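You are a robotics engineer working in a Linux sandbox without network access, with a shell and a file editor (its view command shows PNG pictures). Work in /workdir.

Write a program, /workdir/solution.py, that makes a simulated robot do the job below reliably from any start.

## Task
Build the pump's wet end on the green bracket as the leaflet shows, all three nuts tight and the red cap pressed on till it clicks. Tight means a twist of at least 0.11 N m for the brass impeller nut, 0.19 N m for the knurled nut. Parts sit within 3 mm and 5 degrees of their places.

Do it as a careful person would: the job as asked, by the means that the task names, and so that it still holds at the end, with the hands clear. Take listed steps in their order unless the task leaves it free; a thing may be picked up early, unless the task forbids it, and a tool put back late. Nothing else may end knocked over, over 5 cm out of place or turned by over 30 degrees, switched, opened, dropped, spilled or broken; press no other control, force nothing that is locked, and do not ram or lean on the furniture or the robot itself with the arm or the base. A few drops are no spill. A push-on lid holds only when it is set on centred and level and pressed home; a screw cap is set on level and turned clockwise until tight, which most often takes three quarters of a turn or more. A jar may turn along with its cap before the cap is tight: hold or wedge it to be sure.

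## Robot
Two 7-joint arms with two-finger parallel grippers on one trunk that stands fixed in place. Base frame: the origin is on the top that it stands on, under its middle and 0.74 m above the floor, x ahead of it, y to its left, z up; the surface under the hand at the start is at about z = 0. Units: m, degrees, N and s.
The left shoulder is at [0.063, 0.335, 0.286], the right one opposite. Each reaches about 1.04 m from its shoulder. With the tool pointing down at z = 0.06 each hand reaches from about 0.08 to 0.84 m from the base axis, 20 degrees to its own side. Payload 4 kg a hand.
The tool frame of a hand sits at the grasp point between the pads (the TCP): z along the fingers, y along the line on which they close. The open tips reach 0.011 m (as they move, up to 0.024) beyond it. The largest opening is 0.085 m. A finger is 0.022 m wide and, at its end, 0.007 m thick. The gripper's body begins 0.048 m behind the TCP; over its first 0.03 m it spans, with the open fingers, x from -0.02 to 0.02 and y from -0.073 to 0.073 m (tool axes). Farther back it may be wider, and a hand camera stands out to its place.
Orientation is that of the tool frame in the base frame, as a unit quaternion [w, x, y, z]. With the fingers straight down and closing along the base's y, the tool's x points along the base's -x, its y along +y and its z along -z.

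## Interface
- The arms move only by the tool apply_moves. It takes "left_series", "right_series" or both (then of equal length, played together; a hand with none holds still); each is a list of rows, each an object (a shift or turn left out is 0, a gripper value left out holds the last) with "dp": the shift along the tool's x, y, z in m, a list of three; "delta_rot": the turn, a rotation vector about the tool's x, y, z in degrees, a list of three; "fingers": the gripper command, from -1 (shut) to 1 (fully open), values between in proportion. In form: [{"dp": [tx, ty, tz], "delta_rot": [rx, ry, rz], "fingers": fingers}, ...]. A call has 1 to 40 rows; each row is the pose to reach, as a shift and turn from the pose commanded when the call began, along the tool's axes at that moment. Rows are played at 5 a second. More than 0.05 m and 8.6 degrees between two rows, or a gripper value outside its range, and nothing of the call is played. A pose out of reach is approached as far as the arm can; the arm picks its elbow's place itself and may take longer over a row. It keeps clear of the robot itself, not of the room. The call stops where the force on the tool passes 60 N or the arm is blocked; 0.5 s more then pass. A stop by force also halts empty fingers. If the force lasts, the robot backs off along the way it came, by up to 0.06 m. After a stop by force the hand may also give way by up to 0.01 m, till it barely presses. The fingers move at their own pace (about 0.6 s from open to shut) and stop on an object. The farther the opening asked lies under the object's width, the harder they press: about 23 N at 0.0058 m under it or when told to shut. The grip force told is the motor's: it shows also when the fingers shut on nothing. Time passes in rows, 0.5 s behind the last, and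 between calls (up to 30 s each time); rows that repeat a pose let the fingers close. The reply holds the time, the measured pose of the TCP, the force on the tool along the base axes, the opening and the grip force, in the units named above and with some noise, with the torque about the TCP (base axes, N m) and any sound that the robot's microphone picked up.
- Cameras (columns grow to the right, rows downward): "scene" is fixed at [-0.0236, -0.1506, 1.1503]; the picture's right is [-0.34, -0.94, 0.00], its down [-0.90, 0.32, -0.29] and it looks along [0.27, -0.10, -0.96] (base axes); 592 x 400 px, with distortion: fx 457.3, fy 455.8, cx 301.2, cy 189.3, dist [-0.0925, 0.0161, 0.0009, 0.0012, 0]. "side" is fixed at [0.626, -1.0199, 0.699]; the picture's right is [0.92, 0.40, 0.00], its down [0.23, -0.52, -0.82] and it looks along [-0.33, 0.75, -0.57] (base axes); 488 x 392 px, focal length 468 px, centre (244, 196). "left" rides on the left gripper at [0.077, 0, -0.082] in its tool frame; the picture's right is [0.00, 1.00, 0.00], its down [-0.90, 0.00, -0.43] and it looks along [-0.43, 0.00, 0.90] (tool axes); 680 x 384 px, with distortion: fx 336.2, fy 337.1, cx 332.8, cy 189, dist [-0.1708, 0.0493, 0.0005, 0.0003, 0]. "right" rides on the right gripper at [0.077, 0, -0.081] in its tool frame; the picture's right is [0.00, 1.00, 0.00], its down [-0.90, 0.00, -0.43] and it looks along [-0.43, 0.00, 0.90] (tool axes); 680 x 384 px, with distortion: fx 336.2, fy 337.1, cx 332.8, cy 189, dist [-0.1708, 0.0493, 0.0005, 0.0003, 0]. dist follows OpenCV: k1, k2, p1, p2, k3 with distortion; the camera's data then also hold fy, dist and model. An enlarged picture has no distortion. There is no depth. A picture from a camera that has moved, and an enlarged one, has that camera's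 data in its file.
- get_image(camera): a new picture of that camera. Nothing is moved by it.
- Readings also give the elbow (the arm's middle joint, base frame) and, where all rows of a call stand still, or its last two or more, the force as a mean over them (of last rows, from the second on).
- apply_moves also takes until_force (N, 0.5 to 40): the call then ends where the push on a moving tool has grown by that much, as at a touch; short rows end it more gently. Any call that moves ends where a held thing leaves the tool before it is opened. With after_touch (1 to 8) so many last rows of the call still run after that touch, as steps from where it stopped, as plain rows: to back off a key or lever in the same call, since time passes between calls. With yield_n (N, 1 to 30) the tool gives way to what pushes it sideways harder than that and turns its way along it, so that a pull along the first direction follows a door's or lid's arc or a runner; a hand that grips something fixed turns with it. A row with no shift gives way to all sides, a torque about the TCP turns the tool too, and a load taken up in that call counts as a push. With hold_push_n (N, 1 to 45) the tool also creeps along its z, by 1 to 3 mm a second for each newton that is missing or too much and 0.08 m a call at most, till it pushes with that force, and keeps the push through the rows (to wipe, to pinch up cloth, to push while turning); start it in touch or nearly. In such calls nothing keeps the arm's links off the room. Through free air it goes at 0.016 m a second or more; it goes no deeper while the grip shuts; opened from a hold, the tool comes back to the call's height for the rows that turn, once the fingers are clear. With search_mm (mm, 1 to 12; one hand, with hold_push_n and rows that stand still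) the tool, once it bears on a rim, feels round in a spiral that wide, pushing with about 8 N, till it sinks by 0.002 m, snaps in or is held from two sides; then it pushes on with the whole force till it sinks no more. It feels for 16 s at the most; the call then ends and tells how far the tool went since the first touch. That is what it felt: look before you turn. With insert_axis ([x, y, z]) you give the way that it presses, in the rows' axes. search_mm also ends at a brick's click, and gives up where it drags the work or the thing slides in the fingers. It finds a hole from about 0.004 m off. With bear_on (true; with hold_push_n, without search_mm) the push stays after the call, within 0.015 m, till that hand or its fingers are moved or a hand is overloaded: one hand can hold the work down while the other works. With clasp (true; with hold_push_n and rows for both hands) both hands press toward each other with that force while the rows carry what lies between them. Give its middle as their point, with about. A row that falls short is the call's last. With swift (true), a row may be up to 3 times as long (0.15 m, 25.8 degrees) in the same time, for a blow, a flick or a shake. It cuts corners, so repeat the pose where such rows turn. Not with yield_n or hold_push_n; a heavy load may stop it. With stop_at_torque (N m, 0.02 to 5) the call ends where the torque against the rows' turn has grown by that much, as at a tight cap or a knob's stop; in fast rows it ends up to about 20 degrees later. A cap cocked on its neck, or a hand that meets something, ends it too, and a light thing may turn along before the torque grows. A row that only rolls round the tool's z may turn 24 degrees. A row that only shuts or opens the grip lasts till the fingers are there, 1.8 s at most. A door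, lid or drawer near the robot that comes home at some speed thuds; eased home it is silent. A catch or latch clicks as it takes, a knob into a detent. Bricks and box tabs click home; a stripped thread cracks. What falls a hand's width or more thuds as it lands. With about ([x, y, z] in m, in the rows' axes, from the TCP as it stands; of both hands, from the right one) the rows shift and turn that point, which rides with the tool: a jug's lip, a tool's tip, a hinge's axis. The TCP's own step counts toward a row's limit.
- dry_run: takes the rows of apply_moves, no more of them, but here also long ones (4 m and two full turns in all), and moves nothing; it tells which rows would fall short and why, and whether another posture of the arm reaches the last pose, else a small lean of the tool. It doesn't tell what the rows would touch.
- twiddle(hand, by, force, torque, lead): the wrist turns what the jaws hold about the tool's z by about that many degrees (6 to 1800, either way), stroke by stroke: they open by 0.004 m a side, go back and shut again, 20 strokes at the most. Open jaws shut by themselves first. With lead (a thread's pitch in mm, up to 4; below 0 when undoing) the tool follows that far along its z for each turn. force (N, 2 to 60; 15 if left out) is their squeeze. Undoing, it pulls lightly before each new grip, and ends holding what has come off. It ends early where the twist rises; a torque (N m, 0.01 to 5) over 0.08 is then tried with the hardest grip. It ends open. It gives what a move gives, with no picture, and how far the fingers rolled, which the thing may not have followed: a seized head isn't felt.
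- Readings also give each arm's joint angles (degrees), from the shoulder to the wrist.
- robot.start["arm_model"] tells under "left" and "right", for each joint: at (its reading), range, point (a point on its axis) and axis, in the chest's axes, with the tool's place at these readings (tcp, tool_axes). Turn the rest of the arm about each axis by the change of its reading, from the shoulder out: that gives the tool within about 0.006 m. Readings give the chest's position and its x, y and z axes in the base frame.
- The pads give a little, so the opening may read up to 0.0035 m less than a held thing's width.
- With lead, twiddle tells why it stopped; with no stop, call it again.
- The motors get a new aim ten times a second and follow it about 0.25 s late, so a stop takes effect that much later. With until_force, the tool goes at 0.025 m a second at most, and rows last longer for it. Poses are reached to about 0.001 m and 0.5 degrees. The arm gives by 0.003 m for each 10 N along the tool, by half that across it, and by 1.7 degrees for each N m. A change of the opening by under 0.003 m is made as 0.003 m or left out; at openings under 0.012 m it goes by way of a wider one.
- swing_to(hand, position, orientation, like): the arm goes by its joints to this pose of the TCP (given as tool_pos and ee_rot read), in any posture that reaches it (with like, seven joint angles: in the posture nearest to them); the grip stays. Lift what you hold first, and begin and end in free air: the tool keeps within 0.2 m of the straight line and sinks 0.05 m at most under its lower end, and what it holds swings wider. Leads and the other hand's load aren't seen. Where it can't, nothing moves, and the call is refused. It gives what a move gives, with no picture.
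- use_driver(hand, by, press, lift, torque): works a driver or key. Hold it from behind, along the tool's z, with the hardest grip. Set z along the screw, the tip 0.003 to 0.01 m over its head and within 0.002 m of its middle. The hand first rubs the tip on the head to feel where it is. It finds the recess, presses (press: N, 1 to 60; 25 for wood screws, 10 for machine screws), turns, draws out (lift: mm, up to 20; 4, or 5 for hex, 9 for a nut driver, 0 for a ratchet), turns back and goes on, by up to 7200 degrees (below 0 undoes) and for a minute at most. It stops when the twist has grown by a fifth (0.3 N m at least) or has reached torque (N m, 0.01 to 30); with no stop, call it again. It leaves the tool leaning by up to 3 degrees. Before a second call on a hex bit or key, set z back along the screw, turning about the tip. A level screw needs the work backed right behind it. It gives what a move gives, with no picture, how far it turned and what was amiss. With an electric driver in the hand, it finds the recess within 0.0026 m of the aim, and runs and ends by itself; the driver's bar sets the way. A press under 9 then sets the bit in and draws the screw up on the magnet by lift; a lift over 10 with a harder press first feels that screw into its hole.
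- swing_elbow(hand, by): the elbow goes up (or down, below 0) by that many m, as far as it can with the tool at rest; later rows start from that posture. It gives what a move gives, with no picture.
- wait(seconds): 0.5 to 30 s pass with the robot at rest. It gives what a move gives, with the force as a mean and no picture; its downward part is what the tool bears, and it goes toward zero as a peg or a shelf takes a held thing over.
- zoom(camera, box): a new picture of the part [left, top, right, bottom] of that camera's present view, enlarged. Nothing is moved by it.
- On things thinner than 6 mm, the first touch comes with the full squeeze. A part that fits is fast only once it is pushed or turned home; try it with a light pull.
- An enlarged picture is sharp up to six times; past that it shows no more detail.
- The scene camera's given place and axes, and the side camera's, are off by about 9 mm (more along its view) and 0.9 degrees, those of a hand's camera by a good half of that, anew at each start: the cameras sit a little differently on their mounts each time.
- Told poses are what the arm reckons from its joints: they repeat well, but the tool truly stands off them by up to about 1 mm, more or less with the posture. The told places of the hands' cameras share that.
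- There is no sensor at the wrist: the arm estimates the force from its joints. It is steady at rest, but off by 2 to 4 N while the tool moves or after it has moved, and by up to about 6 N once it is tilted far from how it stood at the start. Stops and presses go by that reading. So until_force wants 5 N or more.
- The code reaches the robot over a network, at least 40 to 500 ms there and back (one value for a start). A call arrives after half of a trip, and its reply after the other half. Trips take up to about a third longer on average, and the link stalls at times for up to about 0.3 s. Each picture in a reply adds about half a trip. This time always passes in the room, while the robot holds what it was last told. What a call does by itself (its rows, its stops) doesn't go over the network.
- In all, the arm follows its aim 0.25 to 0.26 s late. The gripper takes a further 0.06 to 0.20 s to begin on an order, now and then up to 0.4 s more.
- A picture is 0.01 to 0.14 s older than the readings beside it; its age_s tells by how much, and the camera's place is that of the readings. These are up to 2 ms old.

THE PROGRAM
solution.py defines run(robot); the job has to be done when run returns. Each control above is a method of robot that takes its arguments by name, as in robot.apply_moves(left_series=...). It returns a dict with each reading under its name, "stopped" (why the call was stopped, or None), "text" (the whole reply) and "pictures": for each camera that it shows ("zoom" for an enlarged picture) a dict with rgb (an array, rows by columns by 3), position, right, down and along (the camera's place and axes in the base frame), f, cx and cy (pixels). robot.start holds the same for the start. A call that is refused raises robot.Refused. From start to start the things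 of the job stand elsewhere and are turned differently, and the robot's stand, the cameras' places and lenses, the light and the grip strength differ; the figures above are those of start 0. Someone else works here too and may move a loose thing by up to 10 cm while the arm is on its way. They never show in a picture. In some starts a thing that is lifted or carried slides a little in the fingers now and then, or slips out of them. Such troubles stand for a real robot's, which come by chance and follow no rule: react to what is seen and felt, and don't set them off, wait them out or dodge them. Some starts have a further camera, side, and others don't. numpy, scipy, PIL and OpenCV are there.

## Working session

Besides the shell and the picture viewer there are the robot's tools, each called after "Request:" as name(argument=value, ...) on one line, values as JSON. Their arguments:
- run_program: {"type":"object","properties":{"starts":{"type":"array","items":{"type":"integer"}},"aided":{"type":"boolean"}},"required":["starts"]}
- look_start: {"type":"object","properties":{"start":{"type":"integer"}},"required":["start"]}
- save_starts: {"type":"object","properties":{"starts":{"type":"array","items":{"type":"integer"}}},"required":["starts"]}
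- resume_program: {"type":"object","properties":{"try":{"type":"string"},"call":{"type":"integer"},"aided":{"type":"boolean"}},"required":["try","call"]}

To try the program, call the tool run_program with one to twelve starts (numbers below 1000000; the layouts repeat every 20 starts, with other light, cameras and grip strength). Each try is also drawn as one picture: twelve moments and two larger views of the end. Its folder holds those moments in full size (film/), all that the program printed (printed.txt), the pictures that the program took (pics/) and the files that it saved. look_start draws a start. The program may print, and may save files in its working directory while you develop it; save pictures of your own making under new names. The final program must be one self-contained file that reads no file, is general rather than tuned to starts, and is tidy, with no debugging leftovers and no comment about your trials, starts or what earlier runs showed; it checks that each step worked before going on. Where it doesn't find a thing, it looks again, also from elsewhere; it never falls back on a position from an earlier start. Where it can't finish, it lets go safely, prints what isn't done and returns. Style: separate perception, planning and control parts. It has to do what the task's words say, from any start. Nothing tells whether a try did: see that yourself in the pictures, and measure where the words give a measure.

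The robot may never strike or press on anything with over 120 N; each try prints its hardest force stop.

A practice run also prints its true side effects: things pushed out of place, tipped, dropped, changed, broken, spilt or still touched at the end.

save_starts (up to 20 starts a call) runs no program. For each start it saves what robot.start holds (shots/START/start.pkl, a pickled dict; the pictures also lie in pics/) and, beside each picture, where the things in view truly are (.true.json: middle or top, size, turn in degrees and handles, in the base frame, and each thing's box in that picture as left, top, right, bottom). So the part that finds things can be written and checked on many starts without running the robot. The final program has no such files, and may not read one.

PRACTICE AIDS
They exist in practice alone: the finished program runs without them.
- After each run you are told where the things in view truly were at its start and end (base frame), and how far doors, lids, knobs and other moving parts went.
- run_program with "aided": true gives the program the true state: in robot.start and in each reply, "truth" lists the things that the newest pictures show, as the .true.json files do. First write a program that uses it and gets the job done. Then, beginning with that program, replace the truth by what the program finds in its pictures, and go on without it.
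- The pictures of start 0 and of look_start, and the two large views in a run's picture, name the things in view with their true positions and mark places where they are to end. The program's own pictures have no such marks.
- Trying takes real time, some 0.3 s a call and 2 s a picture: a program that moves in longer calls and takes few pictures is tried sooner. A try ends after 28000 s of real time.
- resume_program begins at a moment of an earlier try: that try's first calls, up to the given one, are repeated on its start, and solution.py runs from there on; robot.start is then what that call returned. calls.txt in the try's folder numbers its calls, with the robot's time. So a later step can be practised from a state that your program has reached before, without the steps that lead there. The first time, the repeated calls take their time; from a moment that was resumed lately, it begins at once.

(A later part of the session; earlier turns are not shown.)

Request:
run_program(starts=[20,21,22,24,25,26,27,28,29,30], aided=true)

```text
start 20: the program ran to its end; ended at 6 s after 2 calls; force stops 0; side effects: none; picture: runs/011_start20/film.png
truly, at the start (base frame, m): ceramic seal ring middle [0.322, 0.009, 0.005], turned -21.0 degrees; spring seal middle [0.243, -0.159, 0.008], turned 63.0 degrees; steel seal chamber middle [0.12, 0.189, 0.014], turned 18.0 degrees; impeller middle [0.108, -0.118, 0.011], turned -20.0 degrees; impeller middle [0.16, -0.17, 0.011], turned 139.0 degrees; impeller middle [0.19, -0.092, 0.011], turned -131.0 degrees; diffuser ring middle [0.275, -0.426, 0.013], turned 15.0 degrees; diffuser ring middle [0.56, -0.439, 0.013], turned 135.0 degrees; inlet cover middle [0.58, -0.252, 0.027], turned 70.0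 degrees; brass impeller nut middle [0.5, -0.164, 0.008], turned 28.0 degrees; knurled nut middle [0.715, -0.413, 0.009], turned -132.0 degrees; knurled nut middle [0.473, -0.293, 0.009], turned 126.0 degrees; red dust cap middle [0.461, -0.03, 0.008], turned 44.0 degrees; leaflet middle [0.586, 0.077, 0.133], turned -46.0 degrees
truly, at the end (base frame, m): ceramic seal ring middle [0.322, 0.009, 0.005], turned -21.0 degrees; spring seal middle [0.243, -0.159, 0.008], turned 63.0 degrees; steel seal chamber middle [0.12, 0.189, 0.014], turned 18.0 degrees; impeller middle [0.108, -0.118, 0.011], turned -20.0 degrees; impeller middle [0.16, -0.17, 0.011], turned 139.0 degrees; impeller middle [0.19, -0.092, 0.011], turned -131.0 degrees; diffuser ring middle [0.275, -0.426, 0.013], turned 15.0 degrees; diffuser ring middle [0.56, -0.439, 0.013], turned 135.0 degrees; inlet cover middle [0.58, -0.252, 0.027], turned 70.0 degrees; brass impeller nut middle [0.5, -0.164, 0.008], turned 28.0 degrees; knurled nut middle [0.715, -0.413, 0.009], turned -132.0 degrees; knurled nut middle [0.473, -0.293, 0.009], turned 126.0 degrees; red dust cap middle [0.461, -0.03, 0.008], turned 44.0 degrees
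  #1 t=1.7 apply l n=5  p=[350.1, 117.7, 500.5] yaw=-0.0 F=[0.6, -0.2, 0.8] w=85.1 q=[33, 9, -4, 61, 1, 110, 143] 
  #2 t=5.7 swing l n=0  p=[383.9, 368.8, 521.2] yaw=101.9 F=[-2.0, -3.1, 1.5] w=85.1 q=[-10, 2, 7, 66, -10, 109, 91] {'stopped': 'stopped (left hand): the arm was blocked (hand on something outside); the commanded pose is now the measured o', 'stops so far': 1, 'stopped (left hand)': 'the arm was blocked (hand on something outside); the commanded pose is now the measured one'}
Traceback (most recent call last):
  File "solution.py", line 1663, in run
    try: _run(robot)
         ~~~~^^^^^^^
  File "solution.py", line 1683, in _run
    job.prepare()
    ~~~~~~~~~~~^^
  File "solution.py", line 1384, in prepare
    self.scout.map_bench()
    ~~~~~~~~~~~~~~~~~~~~^^
  File "solution.py", line 1261, in map_bench
    self.crew.park(hand)
    ~~~~~~~~~~~~~~^^^^^^
  File "solution.py", line 1223, in park
    hand.swing(hand.arm.from_polar(0.36, -hand.arm.sense * 100, OVERHEAD, 180, 0))
    ~~~~~~~~~~^^^^^^^^^^^^^^^^^^^^^^^^^^^^^^^^^^^^^^^^^^^^^^^^^^^^^^^^^^^^^^^^^^^^
  File "solution.py", line 1152, in swing
    raise Trouble(stopped)
<run_path>.Trouble: stopped (left hand): the arm was blocked (hand on something outside); the commanded pose is now the measured one
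real 1

start 21: the program ran to its end; ended at 354 s after 227 calls; force stops 0; side effects: none; picture: runs/011_start21/film.png
truly, at the start (base frame, m): ceramic seal ring middle [0.388, 0.13, 0.005], turned 77.0 degrees; spring seal middle [0.299, 0.338, 0.008], turned -164.0 degrees; steel seal chamber middle [0.385, 0.265, 0.014], turned -35.0 degrees; impeller middle [0.206, 0.432, 0.011], turned 46.0 degrees; impeller middle [0.524, 0.42, 0.011], turned -97.0 degrees; impeller middle [0.368, 0.441, 0.011], turned -162.0 degrees; diffuser ring middle [0.227, 0.329, 0.013], turned -168.0 degrees; diffuser ring middle [0.402, 0.035, 0.013], turned -151.0 degrees; inlet cover middle [0.259, -0.124, 0.027], turned 88.0 degrees; brass impeller nut middle [0.103, -0.223, 0.008], turned 164.0 degrees; knurled nut middle [0.079, -0.024, 0.009], turned 140.0 degrees; knurled nut middle [0.308, -0.236, 0.009], turned 106.0 degrees; red dust cap middle [0.405, -0.125, 0.008], turned 60.0 degrees; leaflet middle [0.568, 0.096, 0.133], turned -93.0 degrees; diffuser carton middle [0.59, 0.68, 0.06], turned -86.0 degrees
truly, at the end (base frame, m): ceramic seal ring middle [0.388, 0.13, 0.005], turned 77.0 degrees; spring seal middle [0.299, 0.338, 0.008], turned -164.0 degrees; steel seal chamber middle [0.385, 0.265, 0.014], turned -35.0 degrees; impeller middle [0.206, 0.432, 0.011], turned 46.0 degrees; impeller middle [0.524, 0.42, 0.011], turned -97.0 degrees; impeller middle [0.368, 0.441, 0.011], turned -162.0 degrees; diffuser ring middle [0.227, 0.329, 0.013], turned -168.0 degrees; diffuser ring middle [0.402, 0.035, 0.013], turned -151.0 degrees; inlet cover middle [0.259, -0.124, 0.027], turned 88.0 degrees; brass impeller nut middle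 [0.103, -0.223, 0.008], turned 164.0 degrees; knurled nut middle [0.079, -0.024, 0.009], turned 140.0 degrees; knurled nut middle [0.308, -0.236, 0.009], turned 106.0 degrees; red dust cap middle [0.405, -0.125, 0.008], turned 60.0 degrees
sing {'diffuser ring': 1}
  #168 t=245.1 apply l n=23  p=[427.0, 502.0, 299.6] yaw=-135.5 F=[0.8, -0.2, 1.6] w=85.3 q=[17, 3, 39, 108, 6, 53, -26] 
  #169 t=249.2 apply l n=12  p=[248.0, 659.4, 299.8] yaw=-80.0 F=[2.2, -0.3, 0.5] w=85.3 q=[2, 2, 53, 110, 14, 58, -55] 
  scan missing {'diffuser ring': 1}
  #176 t=259.4 apply l n=24  p=[313.3, 203.6, 299.8] yaw=116.9 F=[1.3, 0.4, -0.4] w=85.3 q=[40, -3, 14, 111, 0, 72, 37] 
  #177 t=261.4 apply l n=5  p=[301.7, 191.0, 299.8] yaw=110.2 F=[2.4, 0.6, 0.5] w=85.3 q=[42, -3, 12, 111, 0, 72, 40] 
  scan missing {'diffuser ring': 1}
  #188 t=274.4 apply l n=23  p=[132.5, 599.7, 299.9] yaw=-89.4 F=[1.7, -1.7, 1.3] w=85.3 q=[-6, -9, 61, 112, 9, 73, -27] 
  #189 t=278.2 apply l n=14  p=[-81.3, 571.7, 301.3] yaw=-19.9 F=[1.3, -0.7, 0.2] w=85.3 q=[-38, -15, 68, 112, 15, 74, -59] 
  scan missing {'diffuser ring': 1}
  #198 t=286.2 apply l n=6  p=[-120.7, 641.8, 501.6] yaw=-19.9 F=[1.6, -1.4, 0.7] w=85.3 q=[8, -18, 103, 62, 19, 112, -57] 
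  #199 t=292.1 swing l n=0  p=[-3.0, 684.3, 499.8] yaw=-79.9 F=[1.0, -1.4, 0.7] w=85.3 q=[-97, 9, 4, 61, -1, 110, 1] 
  #200 t=301.5 swing r n=0  p=[266.3, -35.3, 500.0] yaw=-125.2 F=[2.3, -1.2, 0.0] w=85.3 q=[51, 9, -5, 61, 1, 110, -1] 
  #201 t=304.8 apply r n=12  p=[258.1, 122.1, 252.3] yaw=-113.4 F=[2.7, 0.5, -1.2] w=85.3 q=[60, 18, -8, 97, 3, 50, -2] 
  cal bracket [272.1, 151.0, -0.8] yaw=-89.6 tilt=0.5 s=0.75
  #203 t=309.8 apply r n=14  p=[326.5, 151.4, 245.5] yaw=-178.4 F=[-0.5, -1.9, 0.6] w=85.3 q=[59, 40, 5, 60, -11, 86, -52] 
  cal bracket [272.3, 149.2, -0.8] yaw=-89.8 tilt=0.7 s=0.75
  #205 t=316.5 apply r n=23  p=[257.0, 165.1, 252.3] yaw=-48.6 F=[2.0, 0.1, 1.0] w=85.3 q=[56, 35, -22, 71, 13, 77, 54] 
  cal bracket [270.2, 152.2, -0.6] yaw=-89.7 tilt=0.5 s=0.76
  #207 t=321.3 apply r n=14  p=[284.8, 187.3, 249.6] yaw=-113.3 F=[1.7, -0.9, -0.4] w=85.3 q=[64, 42, -7, 56, 4, 88, -2] 
  cal bracket [272.0, 151.3, -0.5] yaw=-89.7 tilt=0.5 s=0.78
  mount [-2.26 -1.14 -0.1 ] [-0.46  0.14  0.32] bracket [270.39 150.18  -0.25] -89.95 miss 0.2
  #209 t=330.3 apply r n=34  p=[259.8, -528.9, 301.0] yaw=95.3 F=[2.4, -1.1, 0.5] w=85.3 q=[5, -5, 46, 111, 4, 72, -44] 
  scan missing {'diffuser ring': 1}
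  #218 t=343.2 apply r n=30  p=[183.1, 132.3, 299.5] yaw=-104.9 F=[3.6, -0.1, 0.0] w=85.3 q=[64, 12, -13, 97, 4, 53, -4] 
  scan missing {'diffuser ring': 1}
  #226 t=352.9 apply r n=19  p=[229.7, 181.9, 417.9] yaw=-10.5 F=[2.7, -1.0, 0.3] w=85.3 q=[68, 36, -26, 39, 26, 108, 88] 
real 154

start 22: the program ran to its end; ended at 96 s after 80 calls; force stops 0; side effects: none; picture: runs/011_start22/film.png
truly, at the start (base frame, m): ceramic seal ring middle [0.25, 0.269, 0.005], turned 149.0 degrees; spring seal middle [0.275, 0.184, 0.008], turned -57.0 degrees; steel seal chamber middle [0.163, 0.213, 0.014], turned 46.0 degrees; impeller middle [0.392, 0.12, 0.011], turned -76.0 degrees; impeller middle [0.092, 0.087, 0.011], turned -62.0 degrees; impeller middle [0.235, 0.448, 0.011], turned 100.0 degrees; diffuser ring middle [0.134, -0.138, 0.013], turned -46.0 degrees; diffuser ring middle [0.247, -0.279, 0.013], turned 88.0 degrees; inlet cover middle [0.376, -0.258, 0.027], turned -32.0 degrees; brass impeller nut middle [0.191, -0.064, 0.008], turned 176.0 degrees; knurled nut middle [0.343, -0.061, 0.009], turned -71.0 degrees; knurled nut middle [0.369, -0.38, 0.009], turned -41.0 degrees; red dust cap middle [0.252, -0.148, 0.008], turned 70.0 degrees; leaflet middle [0.574, -0.03, 0.133], turned -88.0 degrees
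truly, at the end (base frame, m): ceramic seal ring middle [0.25, 0.269, 0.005], turned 149.0 degrees; spring seal middle [0.275, 0.184, 0.008], turned -57.0 degrees; steel seal chamber middle [0.163, 0.213, 0.014], turned 46.0 degrees; impeller middle [0.392, 0.12, 0.011], turned -76.0 degrees; impeller middle [0.092, 0.087, 0.011], turned -62.0 degrees; impeller middle [0.235, 0.448, 0.011], turned 100.0 degrees; diffuser ring middle [0.134, -0.138, 0.013], turned -46.0 degrees; diffuser ring middle [0.247, -0.279, 0.013], turned 88.0 degrees; inlet cover middle [0.376, -0.258, 0.027], turned -32.0 degrees; brass impeller nut middle [0.191, -0.064, 0.008], turned 176.0 degrees; knurled nut middle [0.343, -0.061, 0.009], turned -71.0 degrees; knurled nut middle [0.369, -0.38, 0.009], turned -41.0 degrees; red dust cap middle [0.252, -0.148, 0.008], turned 70.0 degrees
684.7, 500.3] yaw=-80.0 F=[1.4, 0.5, 0.1] w=85.3 q=[-96, 9, 6, 61, -1, 110, 1] 
  #3 t=11.1 apply r n=3  p=[346.5, -112.4, 499.6] yaw=-0.1 F=[0.8, -0.3, 1.2] w=85.3 q=[36, 9, -2, 61, 0, 110, 142] 
  #4 t=19.2 swing r n=0  p=[-2.8, -684.5, 499.9] yaw=80.0 F=[1.0, -1.5, 2.5] w=85.3 q=[-95, 9, 6, 61, -1, 110, 1] 
  find_bracket (array([270.8 ,  63.62,   0.  ]), -90.3)
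  leaflet [540.29 -27.91   0.  ] -87.3 0.3
  leaflet [537.29 -28.05   0.  ] -87.3 0.32
  cartons 0
  #11 t=31.8 swing l n=0  p=[284.4, 48.7, 499.9] yaw=128.6 F=[1.1, 1.4, -1.0] w=85.3 q=[50, 9, -2, 61, 0, 110, 0] 
  #12 t=34.7 apply l n=11  p=[254.8, 87.1, 251.4] yaw=128.0 F=[1.0, 0.2, -0.7] w=85.3 q=[47, -6, -4, 125, -1, 45, 2] 
  cal bracket [266.3, 50.0, 4.7] yaw=-90.1 tilt=0.4 s=0.71
  #14 t=39.1 apply l n=15  p=[241.7, 1.4, 245.6] yaw=61.3 F=[0.9, 1.4, -0.1] w=85.3 q=[60, 18, -10, 98, 11, 71, 45] 
  cal bracket [266.2, 50.8, 5.7] yaw=-90.2 tilt=0.3 s=0.62
  #16 t=45.1 apply l n=23  p=[320.9, 62.4, 246.4] yaw=-168.8 F=[0.2, 0.6, -0.4] w=85.3 q=[52, 17, 17, 100, -13, 71, -42] 
  cal bracket [270.4, 48.2, 5.2] yaw=-90.3 tilt=0.4 s=0.72
  #18 t=49.4 apply l n=14  p=[332.7, -32.3, 225.8] yaw=126.4 F=[0.5, 1.5, -1.0] w=85.3 q=[55, 42, 4, 65, -2, 98, 2] 
  cal bracket [268.7, 46.8, 5.2] yaw=-90.5 tilt=0.3 s=0.55
  mount [-4.83 -1.43  5.31] [0.19 0.4  0.03] bracket [269.17  50.32  -0.22] -90.08 miss 0.26
  #20 t=53.1 apply l n=12  p=[201.0, 87.6, 419.9] yaw=159.6 F=[0.8, 0.9, -0.3] w=85.3 q=[66, -14, -7, 100, 13, 82, -53] 
layout 2
  scan missing {'inlet cover': 1, 'knurled nut': 1}
  #36 t=62.1 apply l n=18  p=[132.9, 60.6, 419.7] yaw=65.0 F=[1.9, 0.3, -0.5] w=85.3 q=[94, -16, 24, 101, -6, 82, 45] 
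  scan missing {'knurled nut': 1}
  #50 t=71.4 apply l n=23  p=[314.8, 449.1, 420.7] yaw=-135.5 F=[0.6, -0.6, -1.0] w=85.3 q=[41, -15, 47, 94, 14, 92, -38] 
  #51 t=74.5 apply l n=12  p=[202.3, 572.4, 420.2] yaw=-80.3 F=[1.6, 0.5, -0.4] w=85.3 q=[20, -16, 60, 91, 14, 97, -60] 
  scan missing {'knurled nut': 1}
  #65 t=80.0 apply l n=3  p=[242.5, 642.0, 499.8] yaw=-80.3 F=[-0.1, 0.1, -1.4] w=85.3 q=[68, -18, 103, 63, 19, 112, -57] 
  #66 t=85.8 swing l n=0  p=[266.2, 35.1, 499.7] yaw=85.2 F=[0.4, 1.6, -0.7] w=85.3 q=[55, 9, 0, 61, 0, 110, 40] 
  #67 t=88.9 apply l n=12  p=[210.1, -230.4, 421.6] yaw=64.7 F=[-0.1, 0.1, -1.2] w=85.3 q=[63, 29, -10, 50, -8, 88, 43] 
  scan missing {}
  #79 t=95.5 apply l n=13  p=[299.0, 29.3, 447.5] yaw=12.6 F=[0.4, 0.2, 0.2] w=85.3 q=[38, 11, -18, 69, 3, 100, 113] 
real 51

start 24: the program ran to its end; ended at 283 s after 202 calls; force stops 0; side effects: none; picture: runs/011_start24/film.png
truly, at the start (base frame, m): ceramic seal ring middle [0.392, 0.352, 0.005], turned 25.0 degrees; spring seal middle [0.324, 0.45, 0.008], turned 96.0 degrees; steel seal chamber middle [0.451, 0.277, 0.014], turned 22.0 degrees; impeller middle [0.473, 0.083, 0.011], turned -172.0 degrees; impeller middle [0.438, 0.532, 0.011], turned -170.0 degrees; impeller middle [0.199, 0.384, 0.011], turned 50.0 degrees; diffuser ring middle [0.456, -0.203, 0.013], turned 32.0 degrees; diffuser ring middle [0.118, -0.062, 0.013], turned -129.0 degrees; inlet cover middle [0.332, 0.029, 0.027], turned 171.0 degrees; brass impeller nut middle [0.212, 0.057, 0.008], turned 63.0 degrees; knurled nut middle [0.45, 0.167, 0.009], turned 14.0 degrees; knurled nut middle [0.256, -0.195, 0.009], turned -138.0 degrees; red dust cap middle [0.201,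 0.297, 0.008], turned -97.0 degrees; leaflet middle [0.624, 0.274, 0.133], turned -89.0 degrees
truly, at the end (base frame, m): ceramic seal ring middle [0.392, 0.352, 0.005], turned 25.0 degrees; spring seal middle [0.324, 0.45, 0.008], turned 96.0 degrees; steel seal chamber middle [0.451, 0.277, 0.014], turned 22.0 degrees; impeller middle [0.473, 0.083, 0.011], turned -172.0 degrees; impeller middle [0.438, 0.532, 0.011], turned -170.0 degrees; impeller middle [0.199, 0.384, 0.011], turned 50.0 degrees; diffuser ring middle [0.456, -0.203, 0.013], turned 32.0 degrees; diffuser ring middle [0.118, -0.062, 0.013], turned -129.0 degrees; inlet cover middle [0.332, 0.029, 0.027], turned 171.0 degrees; brass impeller nut middle [0.212, 0.057, 0.008], turned 63.0 degrees; knurled nut middle [0.45, 0.167, 0.009], turned 14.0 degrees; knurled nut middle [0.256, -0.195, 0.009], turned -138.0 degrees; red dust cap middle [0.201, 0.297, 0.008], turned -97.0 degrees; leaflet middle [0.624, 0.274, 0.133], turned -89.0 degrees
 missing {'seal chamber': 1, 'impeller': 1}
  #177 t=233.2 apply l n=36  p=[187.3, -133.9, 299.4] yaw=145.2 F=[-0.3, 1.1, 0.9] w=85.3 q=[45, 24, -55, 91, 38, 69, -74] 
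  scan missing {'seal chamber': 1, 'impeller': 1}
  #185 t=240.1 apply l n=8  p=[268.3, 34.7, 499.6] yaw=164.9 F=[-1.7, 0.0, 0.4] w=85.3 q=[17, 15, -56, 60, 13, 111, -52] 
  #186 t=245.3 swing l n=0  p=[152.6, 677.4, 500.0] yaw=-105.1 F=[0.0, -0.7, 0.7] w=85.3 q=[-74, 9, 2, 61, 0, 110, 1] 
  #187 t=248.2 apply l n=10  p=[185.0, 794.0, 300.5] yaw=-104.9 F=[-1.4, -0.7, 1.3] w=85.3 q=[-76, 12, -1, 97, 0, 53, 0] 
  scan missing {'seal chamber': 1, 'impeller': 1}
  #192 t=252.9 apply l n=6  p=[153.2, 677.3, 500.1] yaw=-105.1 F=[1.2, -0.2, -1.0] w=85.3 q=[-74, 8, 1, 62, 0, 109, 1] 
  #193 t=254.9 swing l n=0  p=[-3.3, 684.3, 499.8] yaw=-80.2 F=[-0.2, -0.5, 1.2] w=85.3 q=[-98, 9, 4, 61, -1, 110, 1] 
  #194 t=262.7 swing r n=0  p=[266.7, -35.1, 499.9] yaw=-125.0 F=[-0.3, -0.7, -0.2] w=85.3 q=[53, 9, -2, 61, 0, 110, 0] 
  #195 t=266.2 apply r n=13  p=[306.3, 173.6, 252.1] yaw=-115.9 F=[0.3, -0.2, -0.1] w=85.3 q=[61, 26, -5, 84, 3, 54, -2] 
  cal bracket [324.1, 197.5, 1.0] yaw=-90.0 tilt=0.7 s=0.72
  #197 t=271.2 apply r n=15  p=[378.7, 195.3, 247.2] yaw=178.6 F=[-0.4, -0.4, -1.1] w=85.3 q=[57, 51, 7, 38, -13, 96, -54] 
  cal bracket [319.7, 194.8, 0.6] yaw=-89.7 tilt=0.6 s=0.72
  #199 t=277.6 apply r n=23  p=[285.6, 237.5, 247.0] yaw=-51.2 F=[1.3, -0.5, -0.8] w=85.3 q=[70, 51, -7, 40, 14, 95, 54] 
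  cal bracket [322.4, 203.8, 1.4] yaw=-89.7 tilt=0.7 s=0.69
  #201 t=282.3 apply r n=14  p=[339.3, 238.3, 251.1] yaw=-116.1 F=[-0.4, -0.8, 0.7] w=85.3 q=[64, 56, -1, 27, 0, 102, 0] 
  cal bracket [324.1, 198.0, 0.7] yaw=-89.7 tilt=0.7 s=0.74
  mount [-1.4   1.35  1.46] [ 0.22 -0.6  -0.28] bracket [319.03 199.85  -0.16] -89.81 miss 0.22
Traceback (most recent call last):
  File "solution.py", line 1663, in run
    try: _run(robot)
         ~~~~^^^^^^^
  File "solution.py", line 1683, in _run
    job.prepare()
    ~~~~~~~~~~~^^
  File "solution.py", line 1385, in prepare
    self.scout.survey(PARTS, self.room.bracket.p)
    ~~~~~~~~~~~~~~~~~^^^^^^^^^^^^^^^^^^^^^^^^^^^^
  File "solution.py", line 1366, in survey
    self.crew.travel(hand, pose, rest=4)
    ~~~~~~~~~~~~~~~~^^^^^^^^^^^^^^^^^^^^
  File "solution.py", line 1239, in travel
    self.go(hand, goal, rest)
    ~~~~~~~^^^^^^^^^^^^^^^^^^
  File "solution.py", line 1213, in go
    raise Trouble(stopped)
<run_path>.Trouble: there is no clear way
real 129

start 25: the program ran to its end; ended at 94 s after 48 calls; force stops 0; side effects: none; picture: runs/011_start25/film.png
truly, at the start (base frame, m): ceramic seal ring middle [0.099, 0.09, 0.005], turned 103.0 degrees; spring seal middle [0.094, 0.043, 0.008], turned -107.0 degrees; steel seal chamber middle [0.383, 0.271, 0.014], turned 41.0 degrees; impeller middle [0.104, -0.024, 0.011], turned -173.0 degrees; impeller middle [0.243, 0.145, 0.011], turned -22.0 degrees; impeller middle [0.137, 0.168, 0.011], turned 60.0 degrees; diffuser ring middle [0.374, -0.155, 0.013], turned 19.0 degrees; diffuser ring middle [0.091, -0.442, 0.013], turned -130.0 degrees; inlet cover middle [0.238, -0.328, 0.027], turned -54.0 degrees; brass impeller nut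 middle [0.31, 0.11, 0.008], turned -50.0 degrees; knurled nut middle [0.125, -0.199, 0.009], turned -74.0 degrees; knurled nut middle [0.074, -0.222, 0.009], turned 29.0 degrees; red dust cap middle [0.34, 0.018, 0.008], turned 138.0 degrees; leaflet middle [0.532, -0.03, 0.133], turned -89.0 degrees
truly, at the end (base frame, m): ceramic seal ring middle [0.099, 0.09, 0.005], turned 103.0 degrees; spring seal middle [0.094, 0.043, 0.008], turned -107.0 degrees; steel seal chamber middle [0.383, 0.271, 0.014], turned 41.0 degrees; impeller middle [0.104, -0.024, 0.011], turned -173.0 degrees; impeller middle [0.243, 0.145, 0.011], turned -22.0 degrees; impeller middle [0.137, 0.168, 0.011], turned 60.0 degrees; diffuser ring middle [0.374, -0.155, 0.013], turned 19.0 degrees; diffuser ring middle [0.091, -0.442, 0.013], turned -130.0 degrees; inlet cover middle [0.238, -0.328, 0.027], turned -54.0 degrees; brass impeller nut middle [0.31, 0.11, 0.008], turned -50.0 degrees; knurled nut middle [0.125, -0.199, 0.009], turned -74.0 degrees; knurled nut middle [0.074, -0.222, 0.009], turned 29.0 degrees; red dust cap middle [0.34, 0.018, 0.008], turned 138.0 degrees
33.21   0.  ] -90.2 0.44
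  leaflet [530.85 -33.21   0.  ] -89.2 0.46
  cartons 78
  #11 t=33.4 swing l n=0  p=[266.4, 35.1, 499.6] yaw=124.9 F=[0.0, -1.6, 0.5] w=85.2 q=[52, 9, -4, 61, 1, 110, -1] 
  #12 t=36.4 apply l n=11  p=[202.8, 18.9, 252.6] yaw=114.9 F=[-0.1, -0.5, 0.4] w=85.2 q=[53, -1, -12, 121, -1, 46, 1] 
  cal bracket [228.6, 2.9, 13.9] yaw=-90.4 tilt=0.5 s=0.68
  #14 t=40.9 apply l n=14  p=[193.7, -41.3, 246.5] yaw=52.5 F=[-0.3, -1.1, -0.3] w=85.2 q=[65, 21, -15, 94, 13, 73, 44] 
  cal bracket [223.3, -9.5, 12.7] yaw=-90.6 tilt=0.8 s=0.58
  #16 t=47.3 apply l n=23  p=[277.7, -8.8, 245.9] yaw=-179.4 F=[-0.6, -1.6, -0.7] w=85.2 q=[60, 20, 12, 94, -12, 73, -44] 
  cal bracket [228.0, 8.1, 12.3] yaw=-90.6 tilt=0.4 s=0.70
  #18 t=51.8 apply l n=14  p=[273.6, -81.6, 225.3] yaw=117.8 F=[1.1, -0.3, -0.3] w=85.2 q=[62, 44, 0, 61, 0, 100, 0] 
  cal bracket [232.1, -3.5, 7.9] yaw=-90.7 tilt=1.0 s=0.57
  mount [ 5.84  0.28 14.12] [0.31 0.28 0.49] bracket [220.75   0.59  -0.26] -90.82 miss 0.65
  #20 t=56.0 apply l n=12  p=[234.3, 7.7, 254.6] yaw=77.3 F=[-1.3, -1.5, -0.7] w=85.2 q=[46, 7, -11, 110, -7, 56, 50] 
  cal bracket [228.1, -3.0, 13.7] yaw=-90.5 tilt=0.5 s=0.76
  mount [ 5.17  0.24 14.21] [0.34 0.42 0.26] bracket [220.87   0.64  -0.4 ] -90.56 miss 0.66
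  #22 t=60.8 apply l n=16  p=[217.2, 1.8, 254.3] yaw=156.9 F=[-1.5, -0.9, -0.4] w=85.2 q=[61, 7, -10, 111, 10, 56, -53] 
  cal bracket [226.1, 6.7, 13.9] yaw=-90.4 tilt=0.5 s=0.73
  mount [ 5.25 -0.46 14.02] [0.18 0.33 0.44] bracket [221.01   0.83  -0.41] -90.76 miss 0.61
  #24 t=67.1 apply l n=23  p=[205.5, -4.2, 253.0] yaw=27.4 F=[0.3, -0.1, 1.1] w=85.2 q=[45, 13, -26, 104, 6, 65, 80] 
  cal bracket [220.6, -8.3, 13.8] yaw=-90.5 tilt=0.4 s=0.71
  mount [ 5.32 -0.22 14.27] [0.23 0.36 0.41] bracket [220.98   0.87  -0.46] -90.71 miss 0.63
  #26 t=73.7 apply l n=24  p=[237.3, 1.4, 253.7] yaw=-168.2 F=[-0.5, -0.8, -0.7] w=85.2 q=[62, 12, 1, 103, -1, 65, -73] 
  #27 t=75.7 apply l n=6  p=[239.9, 1.4, 253.0] yaw=-154.6 F=[-1.0, -0.9, 0.0] w=85.2 q=[63, 12, 2, 103, -1, 65, -86] 
  cal bracket [221.8, 9.3, 13.3] yaw=-90.5 tilt=0.4 s=0.82
  mount [ 4.41 -1.97 13.86] [-0.03  0.63 -0.41] bracket [220.87   0.43   0.04] -89.87 miss 0.22
  #29 t=79.5 apply l n=11  p=[199.6, 87.5, 420.5] yaw=160.1 F=[-0.3, -2.4, -0.1] w=85.2 q=[72, -13, -3, 100, 14, 83, -55] 
layout 5
  scan missing {}
  #47 t=93.7 apply l n=25  p=[248.4, -33.9, 455.2] yaw=14.5 F=[-1.2, -0.8, 0.7] w=85.2 q=[74, 14, 17, 63, -4, 103, 107] 
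real 43

start 26: the program ran to its end; ended at 6 s after 2 calls; force stops 0; side effects: none; picture: runs/011_start26/film.png
truly, at the start (base frame, m): ceramic seal ring middle [0.27, 0.202, 0.005], turned 166.0 degrees; spring seal middle [0.166, 0.151, 0.008], turned -1.0 degrees; steel seal chamber middle [0.212, 0.093, 0.014], turned -43.0 degrees; impeller middle [0.23, -0.026, 0.011], turned -64.0 degrees; impeller middle [0.052, -0.09, 0.011], turned 121.0 degrees; impeller middle [0.304, 0.007, 0.011], turned 142.0 degrees; diffuser ring middle [0.204, -0.186, 0.013], turned 86.0 degrees; diffuser ring middle [0.469, -0.054, 0.013], turned 78.0 degrees; inlet cover middle [0.692, -0.293, 0.027], turned -19.0 degrees; brass impeller nut middle [0.566, -0.308, 0.008], turned 133.0 degrees; knurled nut middle [0.536, -0.127, 0.009], turned 20.0 degrees; knurled nut middle [0.541, -0.42, 0.009], turned 62.0 degrees; red dust cap middle [0.483, -0.253, 0.008], turned 164.0 degrees; leaflet middle [0.579, 0.084, 0.133], turned -45.0 degrees
truly, at the end (base frame, m): ceramic seal ring middle [0.27, 0.202, 0.005], turned 166.0 degrees; spring seal middle [0.166, 0.151, 0.008], turned -1.0 degrees; steel seal chamber middle [0.212, 0.093, 0.014], turned -43.0 degrees; impeller middle [0.23, -0.026, 0.011], turned -64.0 degrees; impeller middle [0.052, -0.09, 0.011], turned 121.0 degrees; impeller middle [0.304, 0.007, 0.011], turned 142.0 degrees; diffuser ring middle [0.204, -0.186, 0.013], turned 86.0 degrees; diffuser ring middle [0.469, -0.054, 0.013], turned 78.0 degrees; inlet cover middle [0.692, -0.293, 0.027], turned -19.0 degrees; brass impeller nut middle [0.566, -0.308, 0.008], turned 133.0 degrees; knurled nut middle [0.536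, -0.127, 0.009], turned 20.0 degrees; knurled nut middle [0.541, -0.42, 0.009], turned 62.0 degrees; red dust cap middle [0.483, -0.253, 0.008], turned 164.0 degrees
  #1 t=1.8 apply l n=6  p=[363.2, 137.0, 500.4] yaw=0.1 F=[0.6, 0.6, -0.4] w=85.3 q=[18, 10, -19, 61, 3, 110, 144] 
  #2 t=5.9 swing l n=0  p=[393.0, 362.7, 514.2] yaw=96.5 F=[0.5, -2.7, 0.2] w=85.3 q=[-22, 4, -10, 64, -8, 109, 93] {'stopped': 'stopped (left hand): the arm was blocked (hand on something outside); the commanded pose is now the measured o', 'stops so far': 1, 'stopped (left hand)': 'the arm was blocked (hand on something outside); the commanded pose is now the measured one'}
Traceback (most recent call last):
  File "solution.py", line 1663, in run
    try: _run(robot)
         ~~~~^^^^^^^
  File "solution.py", line 1683, in _run
    job.prepare()
    ~~~~~~~~~~~^^
  File "solution.py", line 1384, in prepare
    self.scout.map_bench()
    ~~~~~~~~~~~~~~~~~~~~^^
  File "solution.py", line 1261, in map_bench
    self.crew.park(hand)
    ~~~~~~~~~~~~~~^^^^^^
  File "solution.py", line 1223, in park
    hand.swing(hand.arm.from_polar(0.36, -hand.arm.sense * 100, OVERHEAD, 180, 0))
    ~~~~~~~~~~^^^^^^^^^^^^^^^^^^^^^^^^^^^^^^^^^^^^^^^^^^^^^^^^^^^^^^^^^^^^^^^^^^^^
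  File "solution.py", line 1152, in swing
    raise Trouble(stopped)
<run_path>.Trouble: stopped (left hand): the arm was blocked (hand on something outside); the commanded pose is now the measured one
real 1

start 27: the program ran to its end; ended at 61 s after 52 calls; force stops 0; side effects: none; picture: runs/011_start27/film.png
truly, at the start (base frame, m): ceramic seal ring middle [0.219, 0.173, 0.005], turned -39.0 degrees; spring seal middle [0.283, 0.228, 0.008], turned -140.0 degrees; steel seal chamber middle [0.173, 0.36, 0.014], turned 2.0 degrees; impeller middle [0.393, 0.288, 0.011], turned -95.0 degrees; impeller middle [0.32, 0.453, 0.011], turned -164.0 degrees; impeller middle [0.458, 0.217, 0.011], turned 151.0 degrees; diffuser ring middle [0.217, -0.032, 0.013], turned -48.0 degrees; diffuser ring middle [0.291, -0.36, 0.013], turned -8.0 degrees; inlet cover middle [0.358, -0.167, 0.027], turned -47.0 degrees; brass impeller nut middle [0.179, 0.119, 0.008], turned 91.0 degrees; knurled nut middle [0.131, -0.23, 0.009], turned -5.0 degrees; knurled nut middle [0.374, -0.279, 0.009], turned -49.0 degrees; red dust cap middle [0.449, -0.025, 0.008], turned -162.0 degrees; diffuser carton middle [0.64, 0.63, 0.06], turned -86.0 degrees; leaflet middle [0.626, 0.125, 0.133], turned -89.0 degrees
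truly, at the end (base frame, m): ceramic seal ring middle [0.219, 0.173, 0.005], turned -39.0 degrees; spring seal middle [0.283, 0.228, 0.008], turned -140.0 degrees; steel seal chamber middle [0.173, 0.36, 0.014], turned 2.0 degrees; impeller middle [0.393, 0.288, 0.011], turned -95.0 degrees; impeller middle [0.32, 0.453, 0.011], turned -164.0 degrees; impeller middle [0.458, 0.217, 0.011], turned 151.0 degrees; diffuser ring middle [0.217, -0.032, 0.013], turned -48.0 degrees; diffuser ring middle [0.291, -0.36, 0.013], turned -8.0 degrees; inlet cover middle [0.358, -0.167, 0.027], turned -47.0 degrees; brass impeller nut middle [0.179, 0.119, 0.008], turned 91.0 degrees; knurled nut middle [0.131, -0.23, 0.009], turned -5.0 degrees; knurled nut middle [0.374, -0.279, 0.009], turned -49.0 degrees; red dust cap middle [0.449, -0.025, 0.008], turned -162.0 degrees; leaflet middle [0.626, 0.125, 0.133], turned -89.0 degrees
  #1 t=1.6 apply l n=5  p=[411.6, 409.0, 499.7] yaw=0.0 F=[1.6, -0.8, -1.0] w=85.2 q=[40, 16, 80, 63, -18, 113, -147] 
  #2 t=9.7 swing l n=0  p=[-2.7, 684.3, 500.5] yaw=-79.7 F=[0.9, -0.3, 0.2] w=85.2 q=[-96, 9, 6, 61, -1, 110, 1] 
  #3 t=11.1 apply r n=4  p=[310.0, -72.0, 500.1] yaw=0.0 F=[-0.1, -1.3, 0.4] w=85.2 q=[46, 9, 0, 61, 0, 110, 134] 
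  #4 t=19.1 swing r n=0  p=[-2.4, -684.9, 500.2] yaw=80.0 F=[-0.3, 0.0, -0.1] w=85.2 q=[-98, 9, 3, 61, -1, 110, 1] 
  find_bracket (array([326.32,  97.88,   0.  ]), -90.4)
  leaflet [636.45 115.83   0.  ] -90.4 0.38
  leaflet [633.45 115.85   0.  ] -89.4 0.43
  cartons 0
  #11 t=29.8 swing l n=0  p=[330.7, 92.9, 500.1] yaw=138.8 F=[0.8, 0.7, -0.7] w=85.2 q=[40, 9, -1, 61, 0, 110, 0] 
  #12 t=32.6 apply l n=11  p=[305.5, 116.2, 251.8] yaw=138.9 F=[0.0, -0.3, -0.6] w=85.2 q=[38, -4, -3, 123, 0, 46, 1] 
  cal bracket [322.7, 105.3, -1.3] yaw=-89.7 tilt=0.1 s=0.70
  #14 t=36.5 apply l n=14  p=[308.7, 52.6, 246.1] yaw=74.6 F=[0.5, -0.9, 0.0] w=85.2 q=[46, 17, -11, 99, 12, 71, 44] 
  cal bracket [326.9, 100.8, 0.2] yaw=-89.8 tilt=0.3 s=0.57
  #16 t=42.2 apply l n=23  p=[378.3, 123.7, 246.5] yaw=-155.5 F=[2.5, 0.0, -0.2] w=85.2 q=[39, 18, 17, 99, -13, 72, -42] 
  cal bracket [316.2, 103.2, -0.1] yaw=-89.8 tilt=0.0 s=0.70
  #18 t=46.1 apply l n=14  p=[393.2, 36.1, 225.1] yaw=138.7 F=[2.1, -0.4, 0.2] w=85.2 q=[43, 41, 3, 67, -2, 97, 1] 
  cal bracket [322.8, 105.6, 0.9] yaw=-90.0 tilt=0.2 s=0.53
  mount [ 4.87 -2.53 -1.5 ] [-0.04  0.07  0.19] bracket [320.93  99.63  -0.12] -89.93 miss 0.18
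  #20 t=49.8 apply l n=13  p=[258.5, 132.1, 419.7] yaw=175.1 F=[0.5, -1.1, -0.1] w=85.2 q=[52, -14, -7, 100, 13, 82, -54] 
layout 7
  scan missing {'seal chamber': 1}
  #37 t=56.2 apply l n=18  p=[251.1, 0.8, 419.2] yaw=80.2 F=[1.0, 0.1, -0.7] w=85.2 q=[63, 9, 4, 76, 0, 95, 41] 
  scan missing {}
  #51 t=61.3 apply l n=14  p=[353.0, 79.2, 440.5] yaw=10.7 F=[0.0, -0.4, -0.6] w=85.2 q=[42, 10, 2, 71, 0, 99, 129] 
real 36

start 28: the program ran to its end; ended at 88 s after 54 calls; force stops 0; side effects: none; picture: runs/011_start28/film.png
truly, at the start (base frame, m): ceramic seal ring middle [0.422, 0.149, 0.005], turned 96.0 degrees; spring seal middle [0.294, -0.029, 0.008], turned -150.0 degrees; steel seal chamber middle [0.417, 0.249, 0.014], turned -123.0 degrees; impeller middle [0.314, 0.32, 0.011], turned 151.0 degrees; impeller middle [0.354, 0.417, 0.011], turned 36.0 degrees; impeller middle [0.238, 0.439, 0.011], turned -155.0 degrees; diffuser ring middle [0.235, -0.3, 0.013], turned -118.0 degrees; diffuser ring middle [0.094, -0.05, 0.013], turned -3.0 degrees; inlet cover middle [0.354, -0.149, 0.027], turned -129.0 degrees; brass impeller nut middle [0.219, 0.154, 0.008], turned 98.0 degrees; knurled nut middle [0.316, -0.277, 0.009], turned -28.0 degrees; knurled nut middle [0.207, -0.036, 0.009], turned -173.0 degrees; red dust cap middle [0.16, 0.151, 0.008], turned -88.0 degrees; leaflet middle [0.63, 0.078, 0.133], turned -90.0 degrees; diffuser carton middle [0.64, 0.63, 0.06], turned -86.0 degrees
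truly, at the end (base frame, m): ceramic seal ring middle [0.422, 0.149, 0.005], turned 96.0 degrees; spring seal middle [0.294, -0.029, 0.008], turned -150.0 degrees; steel seal chamber middle [0.417, 0.249, 0.014], turned -123.0 degrees; impeller middle [0.314, 0.32, 0.011], turned 151.0 degrees; impeller middle [0.354, 0.417, 0.011], turned 36.0 degrees; impeller middle [0.238, 0.439, 0.011], turned -155.0 degrees; diffuser ring middle [0.235, -0.3, 0.013], turned -118.0 degrees; diffuser ring middle [0.094, -0.05, 0.013], turned -3.0 degrees; inlet cover middle [0.354, -0.149, 0.027], turned -129.0 degrees; brass impeller nut middle [0.219, 0.154, 0.008], turned 98.0 degrees; knurled nut middle [0.316, -0.277, 0.009], turned -28.0 degrees; knurled nut middle [0.207, -0.036, 0.009], turned -173.0 degrees; red dust cap middle [0.16, 0.151, 0.008], turned -88.0 degrees
  #1 t=1.8 apply l n=5  p=[418.2, 368.9, 500.2] yaw=0.0 F=[1.0, -0.5, -0.8] w=85.1 q=[40, 12, 65, 63, -12, 111, -160] 
  #2 t=10.9 swing l n=0  p=[-2.7, 684.3, 500.3] yaw=-79.6 F=[2.4, 0.1, 0.9] w=85.1 q=[-96, 9, 6, 61, -1, 110, 1] 
  #3 t=12.8 apply r n=5  p=[316.6, -77.9, 500.3] yaw=0.0 F=[0.0, 2.3, 1.3] w=85.1 q=[41, 9, -4, 61, 1, 110, 135] 
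  #4 t=21.1 swing r n=0  p=[-3.0, -684.9, 499.7] yaw=80.2 F=[1.7, -0.2, -0.1] w=85.1 q=[-98, 9, 3, 61, 0, 110, 1] 
  find_bracket (array([331.42,  96.29,   0.  ]), -90.8)
  leaflet [641.12  72.18   0.  ] -90.8 0.52
  leaflet [641.12  72.18   0.  ] -91.8 0.53
  cartons 97
  #11 t=34.5 swing l n=0  p=[332.4, 94.8, 500.0] yaw=139.1 F=[2.6, 1.5, 2.0] w=85.1 q=[39, 9, -2, 61, 1, 110, 0] 
  #12 t=37.6 apply l n=11  p=[308.4, 114.9, 251.9] yaw=139.2 F=[0.6, 0.5, 2.8] w=85.1 q=[36, -3, -4, 123, -1, 46, 2] 
  cal bracket [323.4, 93.2, 0.1] yaw=-89.8 tilt=0.4 s=0.71
  #14 t=42.6 apply l n=15  p=[306.8, 40.8, 246.9] yaw=73.2 F=[0.7, 0.6, 1.4] w=85.1 q=[48, 18, -10, 97, 11, 72, 45] 
  cal bracket [315.0, 93.4, -2.2] yaw=-89.9 tilt=0.4 s=0.64
  #16 t=49.3 apply l n=23  p=[365.1, 112.9, 245.7] yaw=-157.9 F=[-0.3, -2.0, 1.2] w=85.1 q=[42, 17, 17, 100, -13, 71, -42] 
  cal bracket [327.0, 100.8, -2.4] yaw=-89.8 tilt=0.4 s=0.73
  #18 t=54.0 apply l n=14  p=[402.9, 34.3, 226.0] yaw=139.5 F=[-1.0, 1.4, 0.9] w=85.1 q=[42, 42, 3, 65, -2, 98, 1] 
  cal bracket [323.0, 94.0, -4.4] yaw=-90.0 tilt=0.4 s=0.57
  mount [-2.32  4.93  2.  ] [-0.4  -0.03  0.25] bracket [319.32  99.97  -0.33] -90.07 miss 0.2
  #20 t=58.4 apply l n=12  p=[258.6, 131.6, 420.7] yaw=175.1 F=[1.5, -1.0, 0.6] w=85.1 q=[54, -13, -5, 100, 13, 83, -54] 
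layout 8
  scan missing {'diffuser ring': 1}
  #37 t=73.3 apply l n=18  p=[300.4, -85.7, 420.4] yaw=80.1 F=[-0.2, -0.4, 2.0] w=85.1 q=[58, 24, -4, 54, 1, 101, 39] 
  scan missing {}
  #53 t=86.8 apply l n=14  p=[339.3, 84.0, 439.5] yaw=10.3 F=[0.0, -2.9, 1.4] w=85.1 q=[34, 9, -9, 73, 1, 99, 127] 
real 44

start 29: the program ran to its end; ended at 19 s after 4 calls; force stops 1, the hardest at 62 N; side effects: none; picture: runs/011_start29/film.png
truly, at the start (base frame, m): ceramic seal ring middle [0.538, 0.107, 0.005], turned -108.0 degrees; spring seal middle [0.297, 0.204, 0.008], turned 75.0 degrees; steel seal chamber middle [0.349, 0.302, 0.014], turned -64.0 degrees; impeller middle [0.368, 0.445, 0.011], turned 121.0 degrees; impeller middle [0.541, 0.222, 0.011], turned -32.0 degrees; impeller middle [0.554, 0.415, 0.011], turned -91.0 degrees; diffuser ring middle [0.262, -0.138, 0.013], turned 41.0 degrees; diffuser ring middle [0.057, 0.175, 0.013], turned 179.0 degrees; inlet cover middle [0.117, -0.056, 0.027], turned 44.0 degrees; brass impeller nut middle [0.48, 0.07, 0.008], turned -124.0 degrees; knurled nut middle [0.173, -0.092, 0.009], turned -121.0 degrees; knurled nut middle [0.21, 0.1, 0.009], turned -70.0 degrees; red dust cap middle [0.34, -0.077, 0.008], turned -16.0 degrees; leaflet middle [0.581, -0.098, 0.133], turned -136.0 degrees
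truly, at the end (base frame, m): ceramic seal ring middle [0.538, 0.107, 0.005], turned -108.0 degrees; spring seal middle [0.297, 0.204, 0.008], turned 75.0 degrees; steel seal chamber middle [0.349, 0.302, 0.014], turned -64.0 degrees; impeller middle [0.368, 0.445, 0.011], turned 121.0 degrees; impeller middle [0.541, 0.222, 0.011], turned -32.0 degrees; impeller middle [0.554, 0.415, 0.011], turned -91.0 degrees; diffuser ring middle [0.262, -0.138, 0.013], turned 41.0 degrees; diffuser ring middle [0.057, 0.175, 0.013], turned 179.0 degrees; inlet cover middle [0.117, -0.056, 0.027], turned 44.0 degrees; brass impeller nut middle [0.48, 0.07, 0.008], turned -124.0 degrees; knurled nut middle [0.173, -0.092, 0.009], turned -121.0 degrees; knurled nut middle [0.21, 0.1, 0.009], turned -70.0 degrees; red dust cap middle [0.34, -0.077, 0.008], turned -16.0 degrees
  #1 t=1.6 apply l n=5  p=[415.6, 276.2, 500.5] yaw=0.0 F=[-1.5, -0.1, 2.4] w=85.2 q=[136, -27, 83, 63, 30, 117, 142] 
  #2 t=12.6 swing l n=0  p=[-2.7, 684.8, 500.0] yaw=-80.0 F=[-1.3, -0.9, 1.4] w=85.2 q=[-95, 9, 7, 61, -1, 110, 1] 
  #3 t=14.0 apply r n=4  p=[322.9, -83.8, 500.1] yaw=-0.1 F=[1.4, 0.7, 0.1] w=85.2 q=[43, 9, 0, 61, 0, 110, 137] 
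  #4 t=19.0 swing r n=0  p=[369.4, -362.2, 498.7] yaw=-141.1 F=[0.8, 2.1, 0.2] w=85.2 q=[-27, 3, -5, 71, -18, 110, 54] {'stopped': 'stopped (right hand): the force on the tool passed its limit at 62 N (the readings are from after the stop); t', 'stops so far': '1, the hardest at 62 N', 'stopped (right hand)': 'the force on the tool passed its limit at 62 N (the readings are from after the stop); the commanded pose is n'}
Traceback (most recent call last):
  File "solution.py", line 1663, in run
    try: _run(robot)
         ~~~~^^^^^^^
  File "solution.py", line 1683, in _run
    job.prepare()
    ~~~~~~~~~~~^^
  File "solution.py", line 1384, in prepare
    self.scout.map_bench()
    ~~~~~~~~~~~~~~~~~~~~^^
  File "solution.py", line 1261, in map_bench
    self.crew.park(hand)
    ~~~~~~~~~~~~~~^^^^^^
  File "solution.py", line 1223, in park
    hand.swing(hand.arm.from_polar(0.36, -hand.arm.sense * 100, OVERHEAD, 180, 0))
    ~~~~~~~~~~^^^^^^^^^^^^^^^^^^^^^^^^^^^^^^^^^^^^^^^^^^^^^^^^^^^^^^^^^^^^^^^^^^^^
  File "solution.py", line 1152, in swing
    raise Trouble(stopped)
<run_path>.Trouble: stopped (right hand): the force on the tool passed its limit at 62 N (the readings are from after the stop); the commanded pose is now the measured one
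real 4

start 30: the program ran to its end; ended at 6 s after 2 calls; force stops 0; side effects: none; picture: runs/011_start30/film.png
truly, at the start (base frame, m): ceramic seal ring middle [0.415, 0.143, 0.005], turned 41.0 degrees; spring seal middle [0.06, 0.07, 0.008], turned -20.0 degrees; steel seal chamber middle [0.404, -0.166, 0.014], turned 40.0 degrees; impeller middle [0.301, 0.112, 0.011], turned -37.0 degrees; impeller middle [0.169, 0.008, 0.011], turned -166.0 degrees; impeller middle [0.259, -0.096, 0.011], turned 19.0 degrees; diffuser ring middle [0.444, -0.075, 0.013], turned -88.0 degrees; diffuser ring middle [0.673, -0.025, 0.013], turned -78.0 degrees; inlet cover middle [0.768, 0.114, 0.027], turned -39.0 degrees; brass impeller nut middle [0.741, -0.079, 0.008], turned 153.0 degrees; knurled nut middle [0.522, 0.154, 0.009], turned -173.0 degrees; knurled nut middle [0.603, -0.031, 0.009], turned -100.0 degrees; red dust cap middle [0.622, -0.168, 0.008], turned -14.0 degrees; leaflet middle [0.431, 0.307, 0.133], turned -4.0 degrees
truly, at the end (base frame, m): ceramic seal ring middle [0.415, 0.143, 0.005], turned 41.0 degrees; spring seal middle [0.06, 0.07, 0.008], turned -20.0 degrees; steel seal chamber middle [0.404, -0.166, 0.014], turned 40.0 degrees; impeller middle [0.301, 0.112, 0.011], turned -37.0 degrees; impeller middle [0.169, 0.008, 0.011], turned -166.0 degrees; impeller middle [0.259, -0.096, 0.011], turned 19.0 degrees; diffuser ring middle [0.444, -0.075, 0.013], turned -88.0 degrees; diffuser ring middle [0.673, -0.025, 0.013], turned -78.0 degrees; inlet cover middle [0.768, 0.114, 0.027], turned -39.0 degrees; brass impeller nut middle [0.741, -0.079, 0.008], turned 153.0 degrees; knurled nut middle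 [0.522, 0.154, 0.009], turned -173.0 degrees; knurled nut middle [0.603, -0.031, 0.009], turned -100.0 degrees; red dust cap middle [0.622, -0.168, 0.008], turned -14.0 degrees; leaflet middle [0.431, 0.307, 0.133], turned -4.0 degrees
  #1 t=1.4 apply l n=4  p=[349.5, 117.6, 500.6] yaw=-0.0 F=[1.9, 0.2, 0.3] w=85.1 q=[17, 10, -26, 60, 5, 110, 139] 
  #2 t=5.5 swing l n=0  p=[388.8, 391.5, 516.1] yaw=113.3 F=[0.3, -2.6, 3.4] w=85.1 q=[-20, 6, -9, 62, -1, 112, 77] {'stopped': 'stopped (left hand): the arm was blocked (hand on something outside); the commanded pose is now the measured o', 'stops so far': 1, 'stopped (left hand)': 'the arm was blocked (hand on something outside); the commanded pose is now the measured one'}
Traceback (most recent call last):
  File "solution.py", line 1663, in run
    try: _run(robot)
         ~~~~^^^^^^^
  File "solution.py", line 1683, in _run
    job.prepare()
    ~~~~~~~~~~~^^
  File "solution.py", line 1384, in prepare
    self.scout.map_bench()
    ~~~~~~~~~~~~~~~~~~~~^^
  File "solution.py", line 1261, in map_bench
    self.crew.park(hand)
    ~~~~~~~~~~~~~~^^^^^^
  File "solution.py", line 1223, in park
    hand.swing(hand.arm.from_polar(0.36, -hand.arm.sense * 100, OVERHEAD, 180, 0))
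    ~~~~~~~~~~^^^^^^^^^^^^^^^^^^^^^^^^^^^^^^^^^^^^^^^^^^^^^^^^^^^^^^^^^^^^^^^^^^^^
  File "solution.py", line 1152, in swing
    raise Trouble(stopped)
<run_path>.Trouble: stopped (left hand): the arm was blocked (hand on something outside); the commanded pose is now the measured one
real 1
```

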